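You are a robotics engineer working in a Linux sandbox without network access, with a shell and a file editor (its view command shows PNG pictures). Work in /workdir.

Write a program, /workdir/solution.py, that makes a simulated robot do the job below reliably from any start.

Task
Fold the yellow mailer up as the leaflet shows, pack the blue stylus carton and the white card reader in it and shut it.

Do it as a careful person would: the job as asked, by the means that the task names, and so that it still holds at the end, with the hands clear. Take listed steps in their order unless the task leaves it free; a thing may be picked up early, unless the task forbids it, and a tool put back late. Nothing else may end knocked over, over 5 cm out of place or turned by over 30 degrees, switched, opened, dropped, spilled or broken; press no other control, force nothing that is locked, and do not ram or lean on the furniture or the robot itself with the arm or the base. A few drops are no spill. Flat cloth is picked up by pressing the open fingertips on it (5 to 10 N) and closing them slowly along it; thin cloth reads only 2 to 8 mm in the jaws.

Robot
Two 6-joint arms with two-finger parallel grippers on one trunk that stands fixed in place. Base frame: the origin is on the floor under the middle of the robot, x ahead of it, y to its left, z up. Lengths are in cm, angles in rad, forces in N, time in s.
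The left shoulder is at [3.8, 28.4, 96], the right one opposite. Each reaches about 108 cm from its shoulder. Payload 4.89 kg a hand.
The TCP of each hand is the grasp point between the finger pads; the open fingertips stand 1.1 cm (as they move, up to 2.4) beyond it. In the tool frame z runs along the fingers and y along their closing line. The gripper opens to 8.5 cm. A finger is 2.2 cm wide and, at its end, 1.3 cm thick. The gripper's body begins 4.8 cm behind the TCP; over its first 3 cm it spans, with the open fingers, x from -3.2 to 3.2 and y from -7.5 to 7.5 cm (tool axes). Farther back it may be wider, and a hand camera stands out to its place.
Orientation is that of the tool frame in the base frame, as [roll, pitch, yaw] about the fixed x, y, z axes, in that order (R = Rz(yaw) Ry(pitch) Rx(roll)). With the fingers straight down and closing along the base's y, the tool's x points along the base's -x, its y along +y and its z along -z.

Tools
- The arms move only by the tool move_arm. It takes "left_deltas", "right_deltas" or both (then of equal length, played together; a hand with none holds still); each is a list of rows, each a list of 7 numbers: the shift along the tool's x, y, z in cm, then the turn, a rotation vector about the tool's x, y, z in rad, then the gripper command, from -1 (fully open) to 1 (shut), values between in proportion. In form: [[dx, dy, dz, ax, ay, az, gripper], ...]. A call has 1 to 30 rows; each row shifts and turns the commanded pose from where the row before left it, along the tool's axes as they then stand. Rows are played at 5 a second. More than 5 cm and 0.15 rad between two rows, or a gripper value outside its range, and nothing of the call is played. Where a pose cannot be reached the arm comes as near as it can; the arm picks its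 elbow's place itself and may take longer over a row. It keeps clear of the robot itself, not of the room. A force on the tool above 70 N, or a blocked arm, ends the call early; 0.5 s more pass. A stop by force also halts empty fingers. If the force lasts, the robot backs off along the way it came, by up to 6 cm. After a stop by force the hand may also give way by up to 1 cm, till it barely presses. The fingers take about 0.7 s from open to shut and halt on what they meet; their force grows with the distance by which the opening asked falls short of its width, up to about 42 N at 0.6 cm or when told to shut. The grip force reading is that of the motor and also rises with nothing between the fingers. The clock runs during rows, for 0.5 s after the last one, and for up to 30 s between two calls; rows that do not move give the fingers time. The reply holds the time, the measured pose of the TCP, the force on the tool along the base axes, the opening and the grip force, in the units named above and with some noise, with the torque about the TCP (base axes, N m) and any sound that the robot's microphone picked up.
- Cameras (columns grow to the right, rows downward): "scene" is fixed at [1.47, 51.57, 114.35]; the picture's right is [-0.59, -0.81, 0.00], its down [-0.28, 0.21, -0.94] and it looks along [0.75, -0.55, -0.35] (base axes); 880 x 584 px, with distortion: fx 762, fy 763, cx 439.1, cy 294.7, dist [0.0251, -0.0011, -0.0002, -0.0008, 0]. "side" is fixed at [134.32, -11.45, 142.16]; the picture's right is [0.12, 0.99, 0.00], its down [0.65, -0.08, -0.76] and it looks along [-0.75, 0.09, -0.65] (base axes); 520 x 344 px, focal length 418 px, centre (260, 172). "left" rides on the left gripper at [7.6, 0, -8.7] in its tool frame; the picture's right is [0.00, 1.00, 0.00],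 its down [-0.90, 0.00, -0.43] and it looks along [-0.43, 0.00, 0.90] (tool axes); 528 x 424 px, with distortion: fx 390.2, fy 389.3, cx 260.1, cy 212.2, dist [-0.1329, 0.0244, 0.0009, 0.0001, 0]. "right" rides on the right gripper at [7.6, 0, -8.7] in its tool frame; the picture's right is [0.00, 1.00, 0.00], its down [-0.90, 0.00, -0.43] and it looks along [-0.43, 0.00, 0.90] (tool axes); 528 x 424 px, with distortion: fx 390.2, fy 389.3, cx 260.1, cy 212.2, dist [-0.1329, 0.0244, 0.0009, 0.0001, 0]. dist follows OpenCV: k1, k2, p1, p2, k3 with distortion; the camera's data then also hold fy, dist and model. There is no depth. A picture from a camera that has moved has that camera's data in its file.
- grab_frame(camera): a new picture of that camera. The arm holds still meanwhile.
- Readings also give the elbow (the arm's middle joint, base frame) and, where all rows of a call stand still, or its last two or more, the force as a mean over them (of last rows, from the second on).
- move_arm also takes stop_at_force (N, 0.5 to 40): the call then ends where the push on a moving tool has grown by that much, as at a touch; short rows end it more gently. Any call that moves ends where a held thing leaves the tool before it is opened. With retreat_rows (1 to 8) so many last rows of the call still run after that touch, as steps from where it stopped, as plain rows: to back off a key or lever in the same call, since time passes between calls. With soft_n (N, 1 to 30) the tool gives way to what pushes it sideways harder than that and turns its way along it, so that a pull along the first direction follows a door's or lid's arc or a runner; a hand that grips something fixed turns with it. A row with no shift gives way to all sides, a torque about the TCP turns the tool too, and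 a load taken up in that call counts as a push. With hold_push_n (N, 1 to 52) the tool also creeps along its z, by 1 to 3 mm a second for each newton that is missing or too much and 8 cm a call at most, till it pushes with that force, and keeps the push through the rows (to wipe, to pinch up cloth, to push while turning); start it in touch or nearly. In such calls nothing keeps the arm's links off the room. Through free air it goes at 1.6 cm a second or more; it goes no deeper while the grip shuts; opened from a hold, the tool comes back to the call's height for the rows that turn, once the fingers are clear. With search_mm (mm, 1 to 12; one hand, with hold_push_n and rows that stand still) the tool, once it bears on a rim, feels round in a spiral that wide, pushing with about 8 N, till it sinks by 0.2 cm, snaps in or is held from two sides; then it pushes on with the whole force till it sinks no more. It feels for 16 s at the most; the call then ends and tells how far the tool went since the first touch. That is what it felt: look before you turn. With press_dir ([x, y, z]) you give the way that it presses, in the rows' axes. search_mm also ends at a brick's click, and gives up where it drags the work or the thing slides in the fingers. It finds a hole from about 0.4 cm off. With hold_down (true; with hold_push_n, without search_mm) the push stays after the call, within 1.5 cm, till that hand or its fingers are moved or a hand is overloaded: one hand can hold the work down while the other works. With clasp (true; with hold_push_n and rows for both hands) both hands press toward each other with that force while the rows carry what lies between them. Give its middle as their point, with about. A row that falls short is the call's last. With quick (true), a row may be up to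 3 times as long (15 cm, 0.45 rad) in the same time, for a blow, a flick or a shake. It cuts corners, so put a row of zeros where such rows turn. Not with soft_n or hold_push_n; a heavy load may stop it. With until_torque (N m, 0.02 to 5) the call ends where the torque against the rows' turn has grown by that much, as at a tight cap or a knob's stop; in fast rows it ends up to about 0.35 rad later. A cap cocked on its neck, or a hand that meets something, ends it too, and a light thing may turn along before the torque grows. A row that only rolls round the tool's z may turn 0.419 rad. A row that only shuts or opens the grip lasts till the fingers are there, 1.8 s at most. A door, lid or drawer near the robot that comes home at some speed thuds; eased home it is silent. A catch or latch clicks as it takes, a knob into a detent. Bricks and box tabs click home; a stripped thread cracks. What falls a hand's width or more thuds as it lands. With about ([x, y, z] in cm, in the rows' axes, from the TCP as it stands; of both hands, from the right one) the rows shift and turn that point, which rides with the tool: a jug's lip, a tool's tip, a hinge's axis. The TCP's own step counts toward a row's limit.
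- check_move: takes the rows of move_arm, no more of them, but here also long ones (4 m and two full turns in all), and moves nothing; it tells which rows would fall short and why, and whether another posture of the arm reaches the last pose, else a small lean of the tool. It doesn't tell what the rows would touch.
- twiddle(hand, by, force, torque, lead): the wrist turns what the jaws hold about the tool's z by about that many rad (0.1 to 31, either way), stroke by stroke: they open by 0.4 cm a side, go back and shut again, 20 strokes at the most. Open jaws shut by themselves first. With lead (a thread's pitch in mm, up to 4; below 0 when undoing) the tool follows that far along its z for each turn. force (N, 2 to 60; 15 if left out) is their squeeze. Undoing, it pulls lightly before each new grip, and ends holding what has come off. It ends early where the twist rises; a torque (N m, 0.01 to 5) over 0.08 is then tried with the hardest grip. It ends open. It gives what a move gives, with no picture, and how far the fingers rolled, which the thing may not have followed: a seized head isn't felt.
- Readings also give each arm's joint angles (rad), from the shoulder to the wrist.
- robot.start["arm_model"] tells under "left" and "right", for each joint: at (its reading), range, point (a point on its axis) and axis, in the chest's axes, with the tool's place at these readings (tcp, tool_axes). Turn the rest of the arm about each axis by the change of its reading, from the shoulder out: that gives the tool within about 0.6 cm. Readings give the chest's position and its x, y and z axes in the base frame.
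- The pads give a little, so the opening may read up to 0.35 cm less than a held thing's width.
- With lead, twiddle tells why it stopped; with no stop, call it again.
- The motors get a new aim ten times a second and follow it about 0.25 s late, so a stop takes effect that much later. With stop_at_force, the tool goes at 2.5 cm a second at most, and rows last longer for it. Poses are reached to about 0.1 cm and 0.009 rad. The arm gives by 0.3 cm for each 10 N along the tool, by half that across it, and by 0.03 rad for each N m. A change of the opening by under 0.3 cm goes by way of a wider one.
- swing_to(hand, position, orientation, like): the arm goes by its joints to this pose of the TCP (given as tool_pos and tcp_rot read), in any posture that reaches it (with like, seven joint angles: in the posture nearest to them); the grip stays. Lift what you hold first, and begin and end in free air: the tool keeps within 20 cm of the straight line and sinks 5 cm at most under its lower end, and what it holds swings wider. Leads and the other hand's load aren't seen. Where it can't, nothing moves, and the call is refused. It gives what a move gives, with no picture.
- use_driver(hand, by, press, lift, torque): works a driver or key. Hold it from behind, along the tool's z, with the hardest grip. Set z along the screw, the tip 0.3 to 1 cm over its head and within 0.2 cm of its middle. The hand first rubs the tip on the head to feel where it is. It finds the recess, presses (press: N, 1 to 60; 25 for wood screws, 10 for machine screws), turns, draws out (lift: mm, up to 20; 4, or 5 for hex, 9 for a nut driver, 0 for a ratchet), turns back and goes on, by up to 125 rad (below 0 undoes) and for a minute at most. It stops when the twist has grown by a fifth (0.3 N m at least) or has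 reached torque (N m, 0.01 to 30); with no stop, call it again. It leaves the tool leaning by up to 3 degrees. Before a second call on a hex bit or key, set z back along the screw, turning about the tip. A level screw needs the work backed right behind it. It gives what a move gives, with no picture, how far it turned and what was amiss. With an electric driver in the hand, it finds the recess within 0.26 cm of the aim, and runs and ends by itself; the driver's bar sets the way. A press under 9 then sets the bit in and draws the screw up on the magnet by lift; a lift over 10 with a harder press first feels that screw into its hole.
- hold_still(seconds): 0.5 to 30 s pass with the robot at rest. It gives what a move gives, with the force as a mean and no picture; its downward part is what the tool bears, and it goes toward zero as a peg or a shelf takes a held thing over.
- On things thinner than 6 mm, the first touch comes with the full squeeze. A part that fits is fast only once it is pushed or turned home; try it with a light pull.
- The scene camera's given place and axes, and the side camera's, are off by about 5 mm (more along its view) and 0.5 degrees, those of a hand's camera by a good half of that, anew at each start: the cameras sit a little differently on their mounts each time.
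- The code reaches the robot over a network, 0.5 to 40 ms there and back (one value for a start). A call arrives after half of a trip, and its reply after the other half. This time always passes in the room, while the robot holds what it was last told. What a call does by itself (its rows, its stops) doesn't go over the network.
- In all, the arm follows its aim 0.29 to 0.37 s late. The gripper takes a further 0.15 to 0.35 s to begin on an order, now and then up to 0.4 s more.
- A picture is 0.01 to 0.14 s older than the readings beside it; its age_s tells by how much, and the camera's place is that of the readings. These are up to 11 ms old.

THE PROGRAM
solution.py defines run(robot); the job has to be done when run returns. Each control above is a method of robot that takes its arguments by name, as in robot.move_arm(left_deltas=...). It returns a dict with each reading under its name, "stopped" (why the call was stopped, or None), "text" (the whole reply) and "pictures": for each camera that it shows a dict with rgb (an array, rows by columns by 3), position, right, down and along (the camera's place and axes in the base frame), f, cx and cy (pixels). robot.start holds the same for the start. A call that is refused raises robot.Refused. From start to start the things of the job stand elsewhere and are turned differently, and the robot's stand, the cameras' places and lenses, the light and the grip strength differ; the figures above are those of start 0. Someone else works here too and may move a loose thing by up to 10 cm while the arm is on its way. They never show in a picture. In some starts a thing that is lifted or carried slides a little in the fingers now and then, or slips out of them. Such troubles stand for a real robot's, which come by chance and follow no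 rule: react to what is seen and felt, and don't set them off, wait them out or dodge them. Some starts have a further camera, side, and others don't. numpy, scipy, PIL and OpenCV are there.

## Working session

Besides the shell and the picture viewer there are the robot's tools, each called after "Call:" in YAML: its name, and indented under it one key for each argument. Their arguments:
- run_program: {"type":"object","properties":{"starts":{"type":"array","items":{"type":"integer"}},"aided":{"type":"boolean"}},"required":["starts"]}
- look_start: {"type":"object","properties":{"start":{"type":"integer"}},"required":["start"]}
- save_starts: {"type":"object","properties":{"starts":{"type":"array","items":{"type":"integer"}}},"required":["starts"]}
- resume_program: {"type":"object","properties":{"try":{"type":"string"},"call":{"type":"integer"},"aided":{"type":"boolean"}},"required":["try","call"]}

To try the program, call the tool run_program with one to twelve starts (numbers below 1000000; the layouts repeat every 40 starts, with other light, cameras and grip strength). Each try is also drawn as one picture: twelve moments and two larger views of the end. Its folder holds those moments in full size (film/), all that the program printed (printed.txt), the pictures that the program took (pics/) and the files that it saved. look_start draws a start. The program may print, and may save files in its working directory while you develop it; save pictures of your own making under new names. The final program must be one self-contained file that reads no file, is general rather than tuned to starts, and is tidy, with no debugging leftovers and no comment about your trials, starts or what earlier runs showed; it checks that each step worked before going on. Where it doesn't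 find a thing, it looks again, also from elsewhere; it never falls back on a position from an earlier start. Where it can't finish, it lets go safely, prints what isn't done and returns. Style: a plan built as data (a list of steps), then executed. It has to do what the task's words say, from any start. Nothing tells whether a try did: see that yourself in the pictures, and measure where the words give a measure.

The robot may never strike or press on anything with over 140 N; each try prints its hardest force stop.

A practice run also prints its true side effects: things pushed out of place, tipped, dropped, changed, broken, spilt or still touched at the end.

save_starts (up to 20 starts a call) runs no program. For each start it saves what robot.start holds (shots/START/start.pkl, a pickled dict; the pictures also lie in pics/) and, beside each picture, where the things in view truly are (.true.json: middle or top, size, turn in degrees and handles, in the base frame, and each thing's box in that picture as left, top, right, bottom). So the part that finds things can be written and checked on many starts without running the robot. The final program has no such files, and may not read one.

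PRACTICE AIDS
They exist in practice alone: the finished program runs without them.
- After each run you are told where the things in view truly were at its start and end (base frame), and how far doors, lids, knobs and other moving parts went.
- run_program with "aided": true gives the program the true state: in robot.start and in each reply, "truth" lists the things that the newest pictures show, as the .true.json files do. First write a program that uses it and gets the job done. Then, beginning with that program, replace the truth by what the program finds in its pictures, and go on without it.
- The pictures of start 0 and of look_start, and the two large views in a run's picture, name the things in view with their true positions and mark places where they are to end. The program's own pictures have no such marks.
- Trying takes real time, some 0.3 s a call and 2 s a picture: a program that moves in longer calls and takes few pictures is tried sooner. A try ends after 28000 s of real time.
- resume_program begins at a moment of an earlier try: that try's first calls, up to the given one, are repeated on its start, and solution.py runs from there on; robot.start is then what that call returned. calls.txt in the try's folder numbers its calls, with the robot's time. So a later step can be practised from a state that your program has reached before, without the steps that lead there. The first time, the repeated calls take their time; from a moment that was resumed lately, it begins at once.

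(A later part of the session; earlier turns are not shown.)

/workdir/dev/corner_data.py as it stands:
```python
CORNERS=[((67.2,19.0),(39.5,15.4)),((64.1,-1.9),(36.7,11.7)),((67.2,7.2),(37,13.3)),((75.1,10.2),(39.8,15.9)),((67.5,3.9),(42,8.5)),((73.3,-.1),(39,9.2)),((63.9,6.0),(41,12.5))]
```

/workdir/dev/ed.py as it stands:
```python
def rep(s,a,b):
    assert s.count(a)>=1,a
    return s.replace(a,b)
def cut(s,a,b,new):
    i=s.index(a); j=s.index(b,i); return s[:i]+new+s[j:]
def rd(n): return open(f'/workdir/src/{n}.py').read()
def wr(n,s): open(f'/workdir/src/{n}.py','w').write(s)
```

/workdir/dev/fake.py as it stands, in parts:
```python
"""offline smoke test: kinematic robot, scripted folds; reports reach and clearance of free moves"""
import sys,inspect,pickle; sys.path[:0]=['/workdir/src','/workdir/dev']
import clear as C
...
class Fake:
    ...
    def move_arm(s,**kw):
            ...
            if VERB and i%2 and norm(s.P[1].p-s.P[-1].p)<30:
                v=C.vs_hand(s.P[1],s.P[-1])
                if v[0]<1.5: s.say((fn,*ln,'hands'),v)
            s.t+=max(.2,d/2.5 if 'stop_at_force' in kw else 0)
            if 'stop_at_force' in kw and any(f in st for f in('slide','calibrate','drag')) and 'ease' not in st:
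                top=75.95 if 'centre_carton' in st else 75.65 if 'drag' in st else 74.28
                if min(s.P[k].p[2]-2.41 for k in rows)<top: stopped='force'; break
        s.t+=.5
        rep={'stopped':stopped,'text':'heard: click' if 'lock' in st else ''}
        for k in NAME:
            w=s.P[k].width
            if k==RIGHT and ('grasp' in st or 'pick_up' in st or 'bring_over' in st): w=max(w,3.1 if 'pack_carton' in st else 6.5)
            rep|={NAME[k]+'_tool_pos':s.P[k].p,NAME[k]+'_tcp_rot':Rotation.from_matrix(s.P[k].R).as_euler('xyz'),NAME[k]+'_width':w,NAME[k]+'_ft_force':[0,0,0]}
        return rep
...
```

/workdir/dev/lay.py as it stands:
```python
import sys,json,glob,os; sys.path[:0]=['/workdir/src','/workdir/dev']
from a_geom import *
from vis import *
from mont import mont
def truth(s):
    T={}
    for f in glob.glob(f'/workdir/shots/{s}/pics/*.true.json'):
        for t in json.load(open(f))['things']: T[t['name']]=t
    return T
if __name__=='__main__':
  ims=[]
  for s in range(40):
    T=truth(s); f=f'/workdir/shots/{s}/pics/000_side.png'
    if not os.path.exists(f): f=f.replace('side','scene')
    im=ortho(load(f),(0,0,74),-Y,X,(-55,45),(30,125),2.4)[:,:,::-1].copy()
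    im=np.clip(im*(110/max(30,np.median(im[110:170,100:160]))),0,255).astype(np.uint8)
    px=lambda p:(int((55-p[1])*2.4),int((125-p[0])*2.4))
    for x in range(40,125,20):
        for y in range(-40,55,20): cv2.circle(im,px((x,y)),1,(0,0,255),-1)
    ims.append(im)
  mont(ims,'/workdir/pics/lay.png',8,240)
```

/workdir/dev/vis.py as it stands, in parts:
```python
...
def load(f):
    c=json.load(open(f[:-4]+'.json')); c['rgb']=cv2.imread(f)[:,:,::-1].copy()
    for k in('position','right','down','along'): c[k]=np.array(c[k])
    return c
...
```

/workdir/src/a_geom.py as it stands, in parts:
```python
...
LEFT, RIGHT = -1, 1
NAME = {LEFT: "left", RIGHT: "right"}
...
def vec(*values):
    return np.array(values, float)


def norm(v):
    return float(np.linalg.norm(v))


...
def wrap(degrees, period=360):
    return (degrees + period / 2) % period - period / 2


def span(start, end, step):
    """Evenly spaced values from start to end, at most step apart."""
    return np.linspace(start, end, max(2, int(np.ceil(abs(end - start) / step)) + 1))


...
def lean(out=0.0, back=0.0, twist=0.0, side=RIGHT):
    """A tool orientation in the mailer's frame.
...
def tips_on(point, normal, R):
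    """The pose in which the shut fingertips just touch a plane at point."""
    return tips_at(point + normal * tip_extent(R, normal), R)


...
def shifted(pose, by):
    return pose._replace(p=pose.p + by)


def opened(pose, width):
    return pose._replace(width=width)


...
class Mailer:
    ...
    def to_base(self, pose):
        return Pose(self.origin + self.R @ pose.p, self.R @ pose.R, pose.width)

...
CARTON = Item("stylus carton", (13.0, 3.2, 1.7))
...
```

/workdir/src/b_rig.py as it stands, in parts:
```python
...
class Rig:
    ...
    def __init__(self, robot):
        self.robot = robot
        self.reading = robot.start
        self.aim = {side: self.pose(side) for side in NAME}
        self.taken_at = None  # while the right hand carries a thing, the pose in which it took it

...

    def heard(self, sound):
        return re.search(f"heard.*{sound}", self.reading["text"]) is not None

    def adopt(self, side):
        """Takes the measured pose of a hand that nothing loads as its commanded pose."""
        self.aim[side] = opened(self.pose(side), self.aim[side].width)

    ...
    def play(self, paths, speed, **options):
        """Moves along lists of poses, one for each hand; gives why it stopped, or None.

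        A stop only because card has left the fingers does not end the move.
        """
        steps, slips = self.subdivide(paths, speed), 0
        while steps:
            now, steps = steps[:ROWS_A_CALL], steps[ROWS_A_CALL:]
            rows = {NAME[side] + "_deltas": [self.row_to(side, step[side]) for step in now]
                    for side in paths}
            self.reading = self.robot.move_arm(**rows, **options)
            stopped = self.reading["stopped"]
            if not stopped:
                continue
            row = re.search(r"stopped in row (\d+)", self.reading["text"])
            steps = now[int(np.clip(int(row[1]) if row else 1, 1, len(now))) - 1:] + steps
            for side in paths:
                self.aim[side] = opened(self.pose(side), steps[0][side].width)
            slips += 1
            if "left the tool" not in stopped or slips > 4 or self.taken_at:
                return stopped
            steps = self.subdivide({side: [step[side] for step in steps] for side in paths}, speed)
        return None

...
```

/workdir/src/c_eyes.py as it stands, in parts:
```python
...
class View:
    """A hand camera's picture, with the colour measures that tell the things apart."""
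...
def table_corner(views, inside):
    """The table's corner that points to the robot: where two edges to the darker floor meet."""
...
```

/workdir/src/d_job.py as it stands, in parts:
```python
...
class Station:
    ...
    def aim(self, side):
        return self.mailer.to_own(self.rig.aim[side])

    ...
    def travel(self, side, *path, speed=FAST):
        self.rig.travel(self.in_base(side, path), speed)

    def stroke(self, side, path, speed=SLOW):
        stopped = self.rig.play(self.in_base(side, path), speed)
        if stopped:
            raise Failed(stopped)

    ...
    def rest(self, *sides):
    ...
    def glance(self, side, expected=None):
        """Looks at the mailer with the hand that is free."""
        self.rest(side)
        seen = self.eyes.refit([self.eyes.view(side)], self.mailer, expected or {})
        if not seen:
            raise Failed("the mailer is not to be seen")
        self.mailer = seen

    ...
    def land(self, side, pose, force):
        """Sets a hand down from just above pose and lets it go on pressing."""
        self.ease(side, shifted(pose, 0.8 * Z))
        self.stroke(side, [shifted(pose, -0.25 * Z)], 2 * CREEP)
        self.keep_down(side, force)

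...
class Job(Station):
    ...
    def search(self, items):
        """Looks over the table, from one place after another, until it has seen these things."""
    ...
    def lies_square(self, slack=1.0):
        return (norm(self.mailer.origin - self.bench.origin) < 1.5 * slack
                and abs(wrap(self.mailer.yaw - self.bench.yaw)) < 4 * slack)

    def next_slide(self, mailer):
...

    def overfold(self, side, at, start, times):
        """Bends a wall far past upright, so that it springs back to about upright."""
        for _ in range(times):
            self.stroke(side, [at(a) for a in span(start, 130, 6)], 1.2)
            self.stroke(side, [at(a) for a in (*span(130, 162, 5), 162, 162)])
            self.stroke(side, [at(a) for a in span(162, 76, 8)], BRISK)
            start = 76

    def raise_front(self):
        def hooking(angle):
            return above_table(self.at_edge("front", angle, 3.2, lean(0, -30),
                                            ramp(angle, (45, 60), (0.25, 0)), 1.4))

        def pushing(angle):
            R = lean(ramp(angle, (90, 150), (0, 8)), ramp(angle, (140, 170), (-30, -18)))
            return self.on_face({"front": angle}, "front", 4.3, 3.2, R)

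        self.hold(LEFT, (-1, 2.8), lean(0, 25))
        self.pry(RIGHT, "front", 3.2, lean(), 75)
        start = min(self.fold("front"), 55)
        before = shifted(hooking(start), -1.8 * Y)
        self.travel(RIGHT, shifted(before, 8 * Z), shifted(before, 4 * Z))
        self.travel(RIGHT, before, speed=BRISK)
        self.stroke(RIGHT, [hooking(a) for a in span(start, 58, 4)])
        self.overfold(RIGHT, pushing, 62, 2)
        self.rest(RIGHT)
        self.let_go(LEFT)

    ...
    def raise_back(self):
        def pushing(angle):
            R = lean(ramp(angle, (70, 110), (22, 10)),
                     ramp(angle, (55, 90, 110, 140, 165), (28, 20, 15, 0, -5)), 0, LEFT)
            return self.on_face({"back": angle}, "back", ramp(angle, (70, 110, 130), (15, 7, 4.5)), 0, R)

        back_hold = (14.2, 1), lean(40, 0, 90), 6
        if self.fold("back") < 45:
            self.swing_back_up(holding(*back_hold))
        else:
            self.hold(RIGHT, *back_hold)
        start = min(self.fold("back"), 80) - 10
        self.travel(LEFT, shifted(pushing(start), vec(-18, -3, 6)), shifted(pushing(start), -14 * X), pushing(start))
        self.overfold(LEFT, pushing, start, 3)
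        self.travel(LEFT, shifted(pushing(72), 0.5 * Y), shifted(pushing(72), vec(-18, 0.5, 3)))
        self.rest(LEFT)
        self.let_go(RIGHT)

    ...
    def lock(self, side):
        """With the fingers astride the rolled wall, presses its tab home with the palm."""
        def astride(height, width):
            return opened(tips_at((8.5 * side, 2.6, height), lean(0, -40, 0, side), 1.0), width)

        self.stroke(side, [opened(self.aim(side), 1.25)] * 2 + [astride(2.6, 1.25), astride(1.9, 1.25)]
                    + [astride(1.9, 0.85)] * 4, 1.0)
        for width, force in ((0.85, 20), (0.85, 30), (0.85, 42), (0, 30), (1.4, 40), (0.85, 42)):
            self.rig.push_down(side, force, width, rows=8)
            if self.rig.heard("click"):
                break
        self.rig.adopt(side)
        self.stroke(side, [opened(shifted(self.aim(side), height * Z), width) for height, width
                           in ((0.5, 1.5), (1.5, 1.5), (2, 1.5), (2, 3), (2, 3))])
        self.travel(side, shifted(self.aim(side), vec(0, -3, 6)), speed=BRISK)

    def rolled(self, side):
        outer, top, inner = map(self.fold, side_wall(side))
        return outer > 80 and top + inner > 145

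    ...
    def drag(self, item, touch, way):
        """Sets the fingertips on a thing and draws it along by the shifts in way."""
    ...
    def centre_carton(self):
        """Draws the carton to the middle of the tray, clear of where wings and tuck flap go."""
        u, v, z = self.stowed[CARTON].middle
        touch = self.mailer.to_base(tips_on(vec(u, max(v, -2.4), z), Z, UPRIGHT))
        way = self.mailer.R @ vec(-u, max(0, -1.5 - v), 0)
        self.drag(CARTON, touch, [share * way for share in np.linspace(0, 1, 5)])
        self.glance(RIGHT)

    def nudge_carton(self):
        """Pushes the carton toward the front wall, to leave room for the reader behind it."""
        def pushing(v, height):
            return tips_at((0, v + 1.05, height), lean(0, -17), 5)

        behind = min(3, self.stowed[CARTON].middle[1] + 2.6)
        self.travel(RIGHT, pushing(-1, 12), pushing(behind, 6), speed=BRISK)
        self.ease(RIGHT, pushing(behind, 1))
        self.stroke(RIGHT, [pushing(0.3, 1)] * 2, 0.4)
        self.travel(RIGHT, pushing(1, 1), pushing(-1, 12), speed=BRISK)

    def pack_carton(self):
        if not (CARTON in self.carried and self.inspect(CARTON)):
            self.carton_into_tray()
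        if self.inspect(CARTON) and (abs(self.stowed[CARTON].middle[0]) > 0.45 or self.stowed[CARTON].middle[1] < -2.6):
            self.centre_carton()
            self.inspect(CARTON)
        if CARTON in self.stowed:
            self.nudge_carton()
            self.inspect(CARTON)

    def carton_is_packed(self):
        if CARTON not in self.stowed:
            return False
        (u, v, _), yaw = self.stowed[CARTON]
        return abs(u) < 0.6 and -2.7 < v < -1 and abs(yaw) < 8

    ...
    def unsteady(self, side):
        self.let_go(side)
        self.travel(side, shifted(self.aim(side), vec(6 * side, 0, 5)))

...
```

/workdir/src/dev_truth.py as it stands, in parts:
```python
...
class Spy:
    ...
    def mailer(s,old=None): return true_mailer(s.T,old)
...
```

Call:
run_program:
  starts: [44,45,46]
  aided: true

```text
start 44: the program ran to its end; ended at 780 s after 322 calls; force stops 0; side effects: none; picture: runs/042_start44/film.png
truly, at the start (base frame, cm): yellow mailer middle [77.4, 1.7, 74.1], turned -63.0 degrees; blue stylus carton middle [101.6, -16.5, 74.8], turned -175.0 degrees; yellow mailer inside top [77.7, 1.9, 74.3], turned -63.0 degrees; white card reader middle [91.7, -24.2, 74.8], turned 4.0 degrees; yellow mailer left inner wall middle [69.1, 17.8, 74.1], turned to -0.0 degrees (shut 90.0, open 0.0); yellow mailer left wall top middle [70.5, 15.0, 74.1], turned to -0.0 degrees (shut 90.0, open 0.0); yellow mailer left outer wall middle [72.0, 12.1, 74.1], turned to -0.0 degrees (shut 90.0, open 0.0); yellow mailer left back ear middle [79.5, 14.8, 74.1], turned to 0.0 degrees (shut 90.0, open 0.0); yellow mailer left front ear middle [65.4, 7.6, 74.1], turned to -0.0 degrees (shut 90.0, open 0.0); yellow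 mailer left lid wing middle [87.1, 17.7, 74.1], turned to 0.0 degrees (shut 90.0, open 0.0); yellow mailer back wall middle [84.6, 5.4, 74.1], turned to -0.0 degrees (shut 90.0, open 0.0); yellow mailer front wall middle [70.3, -2.0, 74.1], turned to 0.0 degrees (shut 90.0, open 0.0); yellow mailer lid middle [91.6, 9.0, 74.1], turned to -0.0 degrees (shut 90.0, open 0.0); leaflet middle [102.3, 31.0, 87.3], turned -41.0 degrees; magnifying glass middle [66.5, -56.6, 82.9], turned -131.0 degrees; yellow mailer right front ear middle [75.3, -11.5, 74.1], turned to -0.0 degrees (shut 90.0, open 0.0)
truly, at the end (base frame, cm): yellow mailer middle [60.8, 13.3, 74.1], turned -86.0 degrees; blue stylus carton middle [58.9, 13.8, 75.1], turned -85.0 degrees; yellow mailer inside top [61.2, 13.3, 74.3], turned -86.0 degrees; white card reader middle [91.7, -24.2, 74.8], turned 4.0 degrees; yellow mailer tuck flap middle [67.2, 13.7, 92.3], turned to 17.5 degrees (shut 90.0, open 0.0); yellow mailer right lid wing middle [67.9, 3.9, 84.9], turned to 0.1 degrees (shut 90.0, open 0.0); yellow mailer left lid wing middle [66.5, 23.5, 84.9], turned to 0.1 degrees (shut 90.0, open 0.0); yellow mailer right wall top middle [61.4, 4.7, 80.0], turned to 80.1 degrees (shut 90.0, open 0.0); yellow mailer left wall top middle [60.2, 21.8, 80.0], turned to 78.9 degrees (shut 90.0, open 0.0); yellow mailer right front ear middle [58.2, 4.5, 77.1], turned to 89.4 degrees (shut 90.0, open 0.0); yellow mailer lid middle [67.2, 13.7, 84.9], turned to 0.9 degrees (shut 90.0, open 0.0); yellow mailer right inner wall middle [61.3, 5.1, 77.3], turned to 99.1 degrees (shut 90.0, open 0.0); yellow mailer right outer wall middle [61.4, 4.4, 77.1], turned to 89.5 degrees (shut 90.0, open 0.0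); yellow mailer left front ear middle [57.0, 21.5, 77.1], turned to 89.4 degrees (shut 90.0, open 0.0); yellow mailer front wall middle [55.4, 12.9, 77.0], turned to 84.5 degrees (shut 90.0, open 0.0); yellow mailer left outer wall middle [60.2, 22.1, 77.1], turned to 89.6 degrees (shut 90.0, open 0.0)
truly, parts that move: yellow mailer left inner wall turns from 90 (shut) to 0 (open) degrees: -0 at the start, -0 to 132.3 on the way, 100.3 at the end; yellow mailer left wall top turns from 90 (shut) to 0 (open) degrees: -0 at the start, -0.3 to 81.2 on the way, 78.9 at the end; yellow mailer left outer wall turns from 90 (shut) to 0 (open) degrees: -0 at the start, -0 to 90.5 on the way, 89.6 at the end; yellow mailer left back ear turns from 90 (shut) to 0 (open) degrees: 0 at the start, -23 to 154.7 on the way, 89.4 at the end; yellow mailer left front ear turns from 90 (shut) to 0 (open) degrees: -0 at the start, -59.1 to 157.5 on the way, 89.4 at the end; yellow mailer left lid wing turns from 90 (shut) to 0 (open) degrees: 0 at the start, 0 to 0.1 on the way, 0.1 at the end; yellow mailer back wall turns from 90 (shut) to 0 (open) degrees: -0 at the start, -0 to 147.7 on the way, 82.9 at the end; yellow mailer front wall turns from 90 (shut) to 0 (open) degrees: 0 at the start, 0 to 155.4 on the way, 84.5 at the end
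mode ['offset']
    stylus [101.6 -16.5  75.7] -175.0
    card r [ 91.7 -24.2  75.6] 4.0
#8 t10   @ 77.4 1.7 74.1 -63.0 0
corner [39.32 15.44]
#15 t29   @ 61.3 13.0 74.2 -63.0 0
#22 t43   @ 59.6 15.7 74.2 -86.0 0
#57 t106  front=31 @ 60.0 15.7 74.1 -86.0 0
#71 t139  front=86 feL=-27 feR=-27
#82 t168  tuck=32 @ 59.7 15.7 74.1 -86.0 0
#98 t208  back=59 tuck=17
#115 t257  back=84 beL=-9 beR=-9
#135 t310  front=77 back=73 feR=81 beR=80
#155 t363  front=74 back=70 feL=83 beL=81
#167 t395  front=86 back=85
#173 t411  innerL=31
   ! 182 heard: click
#190 t458  front=84 back=82 feL=89 beL=89 outerL=90 topL=80 innerL=99
#201 t487  innerR=29 @ 60.0 16.0 74.1 -86.0 0
   ! 209 heard: click
#219 t536  feR=89 beR=89 outerR=90 topR=80 innerR=99
   eye#219 2 a0.88 d(0.01,0.08,-0.02,0.3) feR84/89
    stylus [ 88.4 -16.5  75.7] -175.0
    offset 0.25 true [ 0.31 -0.    2.51] 1
    stylus [59.3 16.5 76. ] -86.0 own [-0.74 -0.55  2.  ]
#242 t587   r F[-1.  0.  1.] STOP 
#243 t589   r F[-4.  0.  8.]  @ 60.1 15.1 74.1 -86.0 0
    stylus [59.4 15.6 76. ] -86.0 own [-0.64 -0.56  2.  ]
    stylus [58.2 15.5 76. ] -85.0 own [-0.62 -1.76  2.  ]
#263 t623   r F[ 1. -0.  1.] STOP 
#264 t625   r F[-3. -2.  8.]  @ 60.3 14.6 74.1 -86.0 0
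#284 t658   r F[ 0. -0.  0.] STOP 
#285 t660   r F[-2. -1.  8.]  @ 60.6 13.9 74.1 -86.0 0
    stylus [58.7 14.4 76. ] -85.0 own [-0.73 -1.85  2.  ]
#305 t693   r F[0. 0. 0.] STOP 
#306 t695   r F[-3. -0.  7.]  @ 60.8 13.3 74.1 -86.0 0
    stylus [58.9 13.8 76. ] -85.0 own [-0.63 -1.86  2.  ]
Stopped: still not right after 4 tries. Not done: pack the stylus carton; pack the card reader; fold the tuck flap and the left wing; fold the right wing; tuck the lid in; press it home.
#322 t780 after 60 s

start 45: the program ran to its end; ended at 729 s after 274 calls; force stops 0; side effects: none; picture: runs/042_start45/film.png
truly, at the start (base frame, cm): yellow mailer middle [63.9, 6.0, 74.1], turned -26.0 degrees; blue stylus carton middle [102.6, -7.3, 74.8], turned -114.0 degrees; yellow mailer inside top [64.1, 6.3, 74.3], turned -26.0 degrees; white card reader middle [87.1, 9.8, 74.8], turned -92.0 degrees; yellow mailer left lid wing middle [62.1, 24.6, 74.1], turned to 0.0 degrees (shut 90.0, open 0.0); yellow mailer left back ear middle [57.7, 17.8, 74.1], turned to 0.0 degrees (shut 90.0, open 0.0); magnifying glass middle [66.5, -56.6, 82.9], turned -131.0 degrees; yellow mailer lid middle [70.9, 20.3, 74.1], turned to -0.0 degrees (shut 90.0, open 0.0); yellow mailer left inner wall middle [47.6, 14.0, 74.1], turned to -0.0 degrees (shut 90.0, open 0.0); yellow mailer tuck flap middle [74.2, 27.0, 74.1], turned to -0.0 degrees (shut 90.0, open 0.0); yellow mailer left wall top middle [50.4, 12.6, 74.1], turned to -0.0 degrees (shut 90.0, open 0.0); yellow mailer left outer wall middle [53.3, 11.1, 74.1], turned to -0.0 degrees (shut 90.0, open 0.0); yellow mailer back wall middle [67.5, 13.2, 74.1], turned to -0.0 degrees (shut 90.0, open 0.0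); paperback middle [89.5, -59.8, 90.9], turned -135.0 degrees; book middle [89.2, -63.5, 93.7], turned -135.0 degrees; yellow mailer right front ear middle [70.0, -5.9, 74.1], turned to -0.0 degrees (shut 90.0, open 0.0)
truly, at the end (base frame, cm): yellow mailer middle [54.7, 8.2, 74.2], turned -91.0 degrees; blue stylus carton middle [102.6, -7.3, 74.8], turned -114.0 degrees; yellow mailer inside top [55.1, 8.2, 74.3], turned -91.0 degrees; white card reader middle [87.1, -10.4, 74.8], turned -92.0 degrees; yellow mailer tuck flap middle [61.1, 8.1, 92.3], turned to 16.2 degrees (shut 90.0, open 0.0); yellow mailer right lid wing middle [60.9, -1.7, 84.9], turned to -1.2 degrees (shut 90.0, open 0.0); yellow mailer left lid wing middle [61.2, 17.9, 84.9], turned to 0.2 degrees (shut 90.0, open 0.0); yellow mailer lid middle [61.0, 8.1, 84.9], turned to 1.1 degrees (shut 90.0, open 0.0); yellow mailer right front ear middle [51.3, -0.6, 77.1], turned to 80.8 degrees (shut 90.0, open 0.0); yellow mailer left inner wall middle [55.0, 25.7, 76.8], turned to -23.6 degrees (shut 90.0, open 0.0); yellow mailer left wall top middle [55.0, 22.6, 76.7], turned to -1.1 degrees (shut 90.0, open 0.0); yellow mailer left front ear middle [51.7, 17.0, 77.1], turned to 82.9 degrees (shut 90.0, open 0.0); yellow mailer right back ear middle [57.8, -0.8, 77.2], turned to 80.1 degrees (shut 90.0, open 0.0); yellow mailer front wall middle [49.2, 8.3, 77.0], turned to 84.8 degrees (shut 90.0, open 0.0); yellow mailer left outer wall middle [54.9, 19.7, 75.4], turned to 24.6 degrees (shut 90.0, open 0.0); yellow mailer left back ear middle [58.1, 16.9, 77.2], turned to 82.5 degrees (shut 90.0, open 0.0)
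truly, parts that move: yellow mailer left lid wing turns from 90 (shut) to 0 (open) degrees: 0 at the start, 0 to 0.2 on the way, 0.2 at the end; yellow mailer left back ear turns from 90 (shut) to 0 (open) degrees: 0 at the start, -22.3 to 157.9 on the way, 82.5 at the end; yellow mailer lid turns from 90 (shut) to 0 (open) degrees: -0 at the start, -0.2 to 6.5 on the way, 1.1 at the end; yellow mailer left inner wall turns from 90 (shut) to 0 (open) degrees: -0 at the start, -48.4 to 0.1 on the way, -23.6 at the end; yellow mailer tuck flap turns from 90 (shut) to 0 (open) degrees: -0 at the start, -2.2 to 83.1 on the way, 16.2 at the end; yellow mailer left wall top turns from 90 (shut) to 0 (open) degrees: -0 at the start, -7.3 to 0.3 on the way, -1.1 at the end; yellow mailer left outer wall turns from 90 (shut) to 0 (open) degrees: -0 at the start, -2.1 to 43.8 on the way, 24.6 at the end; yellow mailer back wall turns from 90 (shut) to 0 (open) degrees: -0 at the start, -0 to 147.3 on the way, 83 at the end
r [ 87.1 -10.4  75.6] -92.0
#33 t66   @ 60.0 14.0 74.2 -87.0 0
#40 t81   @ 58.9 15.0 74.2 -89.0 0
#75 t149  front=31 @ 59.4 15.1 74.1 -89.0 0
#89 t182  front=86 feL=-30 feR=-30
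#100 t214  tuck=32
#116 t254  back=59 tuck=16 innerR=3
#133 t303  back=84 beL=-9 beR=-9 innerR=1
#153 t357  front=78 back=73 feR=81 beR=80
#173 t410  front=75 back=70 feL=83 beL=82
#180 t427  front=86 @ 54.6 10.2 74.2 -87.0 0
   eye#180 2 a0.86 d(0.00,0.38,-0.02,-0.5) front81/86
#180 t427 slid 
#185 t436  back=71 @ 54.6 10.2 74.4 -87.0 2
   eye#185 1 a0.82 d(0.41,0.25,-0.02,-1.4)
#192 t458  back=85
   eye#192 1 a0.80 d(0.52,0.22,-0.02,-1.0)
#198 t474  front=85 outerL=44 innerL=-22 @ 54.8 9.5 74.8 -88.0 6
   eye#198 1 a0.74 d(1.05,0.07,-0.02,-1.4) outerL0/44 innerL16/-22
roll the left wall over its ears: the flap did not come up
#203 t482  back=83 outerL=26 @ 54.8 9.5 74.2 -89.0 0
   eye#203 2 a0.92 d(0.07,0.12,-0.02,0.1) topL-20/-1 innerL-2/-24
#208 t494   @ 54.8 9.4 74.6 -89.0 4
   eye#208 1 a0.74 d(0.33,-0.03,-0.02,-0.3)
#215 t515  front=87 back=86 outerL=18 topR=-2
   eye#215 1 a0.74 d(0.83,0.09,-0.02,-1.2) outerL25/18
#221 t533  topL=-2 innerL=-27
   eye#221 1 a0.73 d(0.95,0.24,-0.02,-1.6) innerL-13/-27
roll the left wall over its ears: the flap did not come up
#226 t543  back=84 @ 54.7 9.1 74.2 -90.0 0
   eye#226 2 a0.91 d(0.05,0.10,-0.02,0.2) topL-11/-2 innerL-16/-27
#231 t556   @ 54.7 9.1 74.7 -90.0 5
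   eye#231 1 a0.62 d(0.99,-0.12,-0.02,-4.1)
#238 t577  back=86
   eye#238 1 a0.68 d(1.24,0.31,-0.02,-2.9)
#244 t594  innerL=-31 @ 54.7 8.9 74.8 -90.0 7
   eye#244 1 a0.70 d(0.17,0.04,-0.02,-0.4) innerL4/-31
roll the left wall over its ears: the flap did not come up
#249 t603  back=84 @ 54.7 8.8 74.2 -91.0 0
   eye#249 2 a0.90 d(0.01,0.04,-0.02,0.2) front77/87 topL-26/-3 innerL-8/-31
#254 t616   @ 54.7 8.7 74.7 -91.0 6
   eye#254 1 a0.63 d(0.62,0.01,-0.02,-0.5)
#261 t638  back=86
   eye#261 1 a0.67 d(0.31,0.05,-0.02,-1.3)
#267 t655  front=85 outerL=25 innerL=-24 @ 54.6 8.2 74.9 -90.0 9
   eye#267 1 a0.67 d(1.26,-0.02,-0.02,-1.4) outerL19/25 innerL8/-24
roll the left wall over its ears: the flap did not come up
#272 t664  back=83 @ 54.7 8.2 74.2 -91.0 0
   eye#272 2 a0.92 d(0.02,0.07,-0.02,-0.1) innerL2/-24
Stopped: still not right after 4 tries. Not done: roll the left wall over its ears; roll the right wall over its ears; pack the stylus carton; pack the card reader; fold the tuck flap and the left wing; fold the right wing; tuck the lid in; press it home.
#274 t729 after 60 s

start 46: the program ran to its end; ended at 855 s after 330 calls; force stops 0; side effects: none; picture: runs/042_start46/film.png
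truly, at the start (base frame, cm): yellow mailer middle [69.1, 7.2, 74.1], turned -77.0 degrees; blue stylus carton middle [88.8, -19.3, 74.8], turned -16.0 degrees; yellow mailer inside top [69.5, 7.3, 74.3], turned -77.0 degrees; white card reader middle [98.9, 0.0, 74.8], turned -175.0 degrees; yellow mailer left wall top middle [65.7, 21.7, 74.1], turned to -0.0 degrees (shut 90.0, open 0.0); yellow mailer left inner wall middle [64.9, 24.8, 74.1], turned to -0.0 degrees (shut 90.0, open 0.0); yellow mailer left outer wall middle [66.4, 18.6, 74.1], turned to -0.0 degrees (shut 90.0, open 0.0); yellow mailer left front ear middle [59.0, 15.8, 74.1], turned to -0.0 degrees (shut 90.0, open 0.0); yellow mailer left back ear middle [74.3, 19.4, 74.1], turned to 0.0 degrees (shut 90.0, open 0.0); magnifying glass middle [66.5, -56.6, 82.9], turned -131.0 degrees; yellow mailer front wall middle [61.3, 5.3, 74.1], turned to 0.0 degrees (shut 90.0, open 0.0); yellow mailer left lid wing middle [82.4, 20.4, 74.1], turned to 0.0 degrees (shut 90.0, open 0.0); yellow mailer back wall middle [77.0, 9.0, 74.1], turned to -0.0 degrees (shut 90.0, open 0.0); yellow mailer lid middle [84.6, 10.9, 74.1], turned to -0.0 degrees (shut 90.0, open 0.0); yellow mailer right inner wall middle [73.3, -10.5, 74.1], turned to -0.0 degrees (shut 90.0, open 0.0); paperback middle [89.5, -59.8, 90.9], turned -135.0 degrees
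truly, at the end (base frame, cm): yellow mailer middle [60.7, 15.7, 74.1], turned -90.0 degrees; blue stylus carton middle [59.2, 15.6, 75.1], turned 90.0 degrees; yellow mailer inside top [61.1, 15.7, 74.3], turned -90.0 degrees; white card reader middle [63.3, 15.8, 75.1], turned -89.0 degrees; yellow mailer right wall top middle [60.8, 7.2, 80.0], turned to 77.8 degrees (shut 90.0, open 0.0); yellow mailer left wall top middle [60.7, 24.2, 80.0], turned to 77.8 degrees (shut 90.0, open 0.0); yellow mailer right front ear middle [57.5, 7.2, 77.2], turned to 89.4 degrees (shut 90.0, open 0.0); yellow mailer left front ear middle [57.4, 24.2, 77.2], turned to 89.4 degrees (shut 90.0, open 0.0); yellow mailer right lid wing middle [60.9, 8.0, 77.6], turned to 89.0 degrees (shut 90.0, open 0.0); yellow mailer right inner wall middle [60.8, 7.6, 77.3], turned to 101.3 degrees (shut 90.0, open 0.0); yellow mailer right outer wall middle [60.8, 6.8, 77.1], turned to 89.6 degrees (shut 90.0, open 0.0); yellow mailer left lid wing middle [60.8, 23.4, 77.6], turned to 89.0 degrees (shut 90.0, open 0.0); yellow mailer left inner wall middle [60.7, 23.8, 77.3], turned to 101.3 degrees (shut 90.0, open 0.0); yellow mailer left outer wall middle [60.7, 24.5, 77.1], turned to 89.6 degrees (shut 90.0, open 0.0); yellow mailer lid middle [60.8, 15.7, 79.7], turned to 91.5 degrees (shut 90.0, open 0.0); yellow mailer right back ear middle [63.6, 7.2, 76.9], turned to 89.5 degrees (shut 90.0, open 0.0)
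truly, parts that move: yellow mailer left wall top turns from 90 (shut) to 0 (open) degrees: -0 at the start, -0 to 80.2 on the way, 77.8 at the end; yellow mailer left inner wall turns from 90 (shut) to 0 (open) degrees: -0 at the start, -0.1 to 138 on the way, 101.3 at the end; yellow mailer left outer wall turns from 90 (shut) to 0 (open) degrees: -0 at the start, -0 to 90.5 on the way, 89.6 at the end; yellow mailer left front ear turns from 90 (shut) to 0 (open) degrees: -0 at the start, -61.2 to 157.1 on the way, 89.4 at the end; yellow mailer left back ear turns from 90 (shut) to 0 (open) degrees: 0 at the start, -22.4 to 161.1 on the way, 89.5 at the end; yellow mailer front wall turns from 90 (shut) to 0 (open) degrees: 0 at the start, 0 to 156.1 on the way, 82.3 at the end; yellow mailer left lid wing turns from 90 (shut) to 0 (open) degrees: 0 at the start, 0 to 140.7 on the way, 89 at the end; yellow mailer back wall turns from 90 (shut) to 0 (open) degrees: -0 at the start, -0 to 147.4 on the way, 91.2 at the end
mode ['plain']
    stylus [ 88.8 -19.3  75.7] -16.0
    card r [98.9  0.  75.6] -175.0
#8 t10   @ 69.1 7.2 74.1 -77.0 0
corner [39.09 15.93]
#15 t29   @ 59.6 14.7 74.2 -76.0 0
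#22 t43   @ 59.1 16.0 74.2 -88.0 0
#58 t108  front=32 @ 59.6 16.0 74.1 -87.0 0
#72 t141  front=86 feL=-28 feR=-28
#83 t172  tuck=33
#99 t213  back=59 tuck=16
#116 t263  back=84 beL=-9 beR=-9 @ 59.3 16.0 74.2 -87.0 0
#136 t317  front=78 back=71 feR=81 beR=81
#156 t371  front=74 back=68 feL=85 beL=84
#168 t404  front=86 back=85 @ 59.6 16.1 74.1 -87.0 0
#174 t420  innerL=27 @ 59.6 15.7 74.1 -87.0 0
   ! 184 heard: click
#193 t470  feL=89 beL=89 outerL=90 topL=79 innerL=100 @ 60.2 15.8 74.2 -90.0 0
#198 t483  innerL=102
#204 t499  innerR=28
   ! 213 heard: click
#223 t550  topL=77 feR=89 beR=89 outerR=90 topR=79 innerR=100
    offset 0.35 true [0.48 0.04 2.37] 0
    stylus [59.7 15.7 76. ] 90.0 own [-0.  -0.7  2. ]
    stylus [58.8 15.7 76. ] 90.0 own [-0.  -1.6  2. ]
    card r [ 86.7 -10.   75.6] -175.0
    card r [63.  15.8 75.9] -89.0 own [-0.1  2.6  1.9]
#274 t658   @ 60.5 15.7 74.2 -89.0 0
#291 t702  tuck=59 wingL=89
#310 t745  wingR=86
   eye#310 2 a0.90 d(-0.01,0.08,-0.01,0.4) lid-6/-0
#312 t751   l F[ 0. -0.  1.] 
#313 t753   l F[-1. -1.  2.] 
#314 t755   l F[-0. -4. 29.] 
#317 t764   r F[1. 1. 2.] back=91 lid=39 topR=78
#319 t775   r F[-0.  1.  2.] front=82 lid=87 tuck=91 wingR=89
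#320 t780   r F[ 2. -3. 15.] lid=92 tuck=88
#321 t781   r F[-0. -0.  1.] 
#324 t788   l F[0. 0. 0.] 
#328 t791  innerR=101
   eye#328 2 a0.97 d(-0.02,0.19,-0.01,0.2) front88/82
The mailer is folded, packed and shut.
#330 t855 after 60 s
```

```bash
cd /workdir/dev && cat > /tmp/e5.py <<'E'
import sys; sys.path.insert(0,'/workdir/dev')
from ed import *
s=rd('b_rig')
s=cut(s,'    def heard(self','    def adopt','')
s=rep(s,"        self.taken_at = None  #","        self.clicks = 0  # how many the microphone has picked up\n        self.taken_at = None  #")
s=rep(s,'''            stopped = self.reading["stopped"]''','''            self.clicks += bool(re.search("heard.*click", self.reading["text"]))
            stopped = self.reading["stopped"]''')
wr('b_rig',s)
s=rd('d_job')
s=rep(s,'''        self.stroke(side, [opened(self.aim(side), 1.25)] * 2''','''        clicks = self.rig.clicks
        self.stroke(side, [opened(self.aim(side), 1.25)] * 2''')
s=rep(s,'''            if self.rig.heard("click"):''','''            if self.rig.clicks > clicks and force > 40:''')
s=cut(s,'''        touch = self.mailer.to_base(tips_on(vec(u, max''','    def nudge_carton','''        rim = tips_on(vec(-7.9, -2.5, 6.05), Z, lean(30, -15, 0, LEFT))
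        self.travel(LEFT, shifted(rim, vec(-4, -2, 9)), shifted(rim, 2 * Z))
        self.land(LEFT, rim, 25)
        touch = self.mailer.to_base(tips_on(vec(u + 0.5, max(v, -2.4), z), Z, lean(10, -3)))
        way = self.mailer.R @ vec(-u - 0.15 * np.sign(u), max(0, -1.5 - v), 0)
        self.drag(CARTON, touch, [share * way for share in np.linspace(0, 1, 5)])
        self.rest(RIGHT)
        self.unsteady(LEFT)
        self.glance(RIGHT)

''')
s=rep(s,"middle[0]) > 0.45 or","middle[0]) > 0.55 or")
s=rep(s,"abs(u) < 0.6 and -2.7 < v < -1","abs(u) < 0.75 and -2.8 < v < -1")
s=rep(s,'''        return (norm(self.mailer.origin - self.bench.origin) < 1.5 * slack
                and abs(wrap(self.mailer.yaw - self.bench.yaw)) < 4 * slack)
''','''        """Whether the mailer is at the bench, with the table under the places where it is held down."""
        holds = [self.mailer.origin[:2] + self.mailer.R[:2, :2] @ (10.5 * side, -5.5) - self.corner
                 for side in NAME if not self.rolled(LEFT)]
        return (norm(self.mailer.origin - self.bench.origin) < 1.5 * slack
                and abs(wrap(self.mailer.yaw - self.bench.yaw)) < 4 * slack
                and all(ahead - abs(aside) > 2 - 0.4 * slack for ahead, aside in holds))
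''')
s=rep(s,'''    def overfold(self, side, at, start, times):''','''    def overfold(self, side, at, start, end, times):''')
s=rep(s,"(*span(130, 162, 5), 162, 162)","(*span(130, end, 5), end, end)")
s=rep(s,"span(162, 76, 8)","span(end, 76, 8)")
s=rep(s,"self.overfold(RIGHT, pushing, 62, 2)","self.overfold(RIGHT, pushing, 62, 164, 2)")
s=rep(s,"self.overfold(LEFT, pushing, start, 3)","self.overfold(LEFT, pushing, start, 162, 3)")
wr('d_job',s)
E
python3 /tmp/e5.py; sed -i "s/'heard: click' if 'lock' in st/'heard: click' if 'lock' in st/" fake.py; export OMP_NUM_THREADS=1; python3 fake.py 5 42 16 v 2>&1 | tail -14 | cut -c1-700; python3 - <<'E'
import sys; sys.path[:0]=['/workdir/dev','/workdir/src']
from lay import *
exec(open('/workdir/src/c_eyes.py').read())
import pickle
for s in range(40):
    T=truth(s); st=pickle.load(open(f'/workdir/shots/{s}/start.pkl','rb')); vs=[View(p,0,{}) for k,p in st['pictures'].items()]
    c=table_corner(vs,vec(*T['yellow mailer']['centre'][:2],74)); print(s,None if c is None else np.round(c),T.get('magnifying glass',{}).get('centre',[''])[:2],end=' | ')
E
```

```text
      release 640 1 hits tuck outer- -0.5
      drag 567 hands (np.float64(0.4298726758167714), 'outer+', 'outer-')
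      drag 568 hands (np.float64(0.41533013839369226), 'outer+', 'outer-')
      drag 571 hands (np.float64(1.4134207671095422), 'outer+', 'outer-')
      drag 572 hands (np.float64(-0.12773563586003767), 'outer+', 'outer-')
pack the stylus carton t=578 calls=220 pics=61
pack the card reader t=605 calls=232 pics=66
      fold_wing 744 -1 hits wingL link+ -0.5
fold the tuck flap and the left wing t=652 calls=250 pics=69
      fold_wing 744 1 hits wingR link- -0.5
fold the right wing t=684 calls=265 pics=72
tuck the lid in t=721 calls=279 pics=75
The mailer is folded, packed and shut.
GAPS calibrate 242 right stretch 3.6; raise_back 358 left leaflet 3.3; turn_ear 384 left leaflet 2.9; turn_ear 385 left leaflet 3.2; roll 441 left sideb 3.9; drag 567 right stretch 3.2; drag 568 right stretch 3.2; drag 571 right stretch 3.2; shut 795 right stretch 0.3; shut 796 right stretch 1.9
0 [35. 13.] [''] | 1 [39. 17.] [''] | 2 [54. -5.] [''] | 3 [38. 15.] [66.5, -56.6] | 4 [40. 15.] [66.5, -56.6] | 5 [38. 16.] [66.5, -56.6] | 6 [38. 17.] [''] | 7 [35. 12.] [''] | 8 [46. 17.] [73.5, -56.6] | 9 [40. 16.] [66.5, -56.6] | 10 [39.  9.] [''] | 11 [35. 13.] [''] | 12 [45. 16.] [66.5, -63.7] | 13 [42. 20.] [70.0, -53.0] | 14 [41. 10.] [70.0, -60.1] | 15 [38. 16.] [''] | 16 [50. 28.] [''] | 17 [39. 16.] [66.5, -56.6] | 18 [38. 16.] [66.5, -56.6] | 19 [38. 16.] [''] | 20 [38.  8.] [''] | 21 [35. 11.] [''] | 22 [55. -2.] [66.5, -56.6] | 23 [38.  9.] [''] | 24 [40.  9.] [66.5, -63.7] | 25 [39. 17.] [66.5, -56.6] | 26 [40. 16.] [''] | 27 [39. 16.] [''] | 28 [38.  9.] [''] | 29 [39. 16.] [''] | 30 [43. 12.] [70.0, -60.1] | 31 [39. 17.] [66.5, -56.6] | 32 [42. 13.] [''] | 33 [54. -1.] [66.5, -56.6] | 34 [46. 23.] [''] | 35 [38. 17.] [''] | 36 [40. 16.] [''] | 37 [57. -9.] [''] | 38 [39. 16.] [''] |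 39 [36. 10.] [''] | 
```

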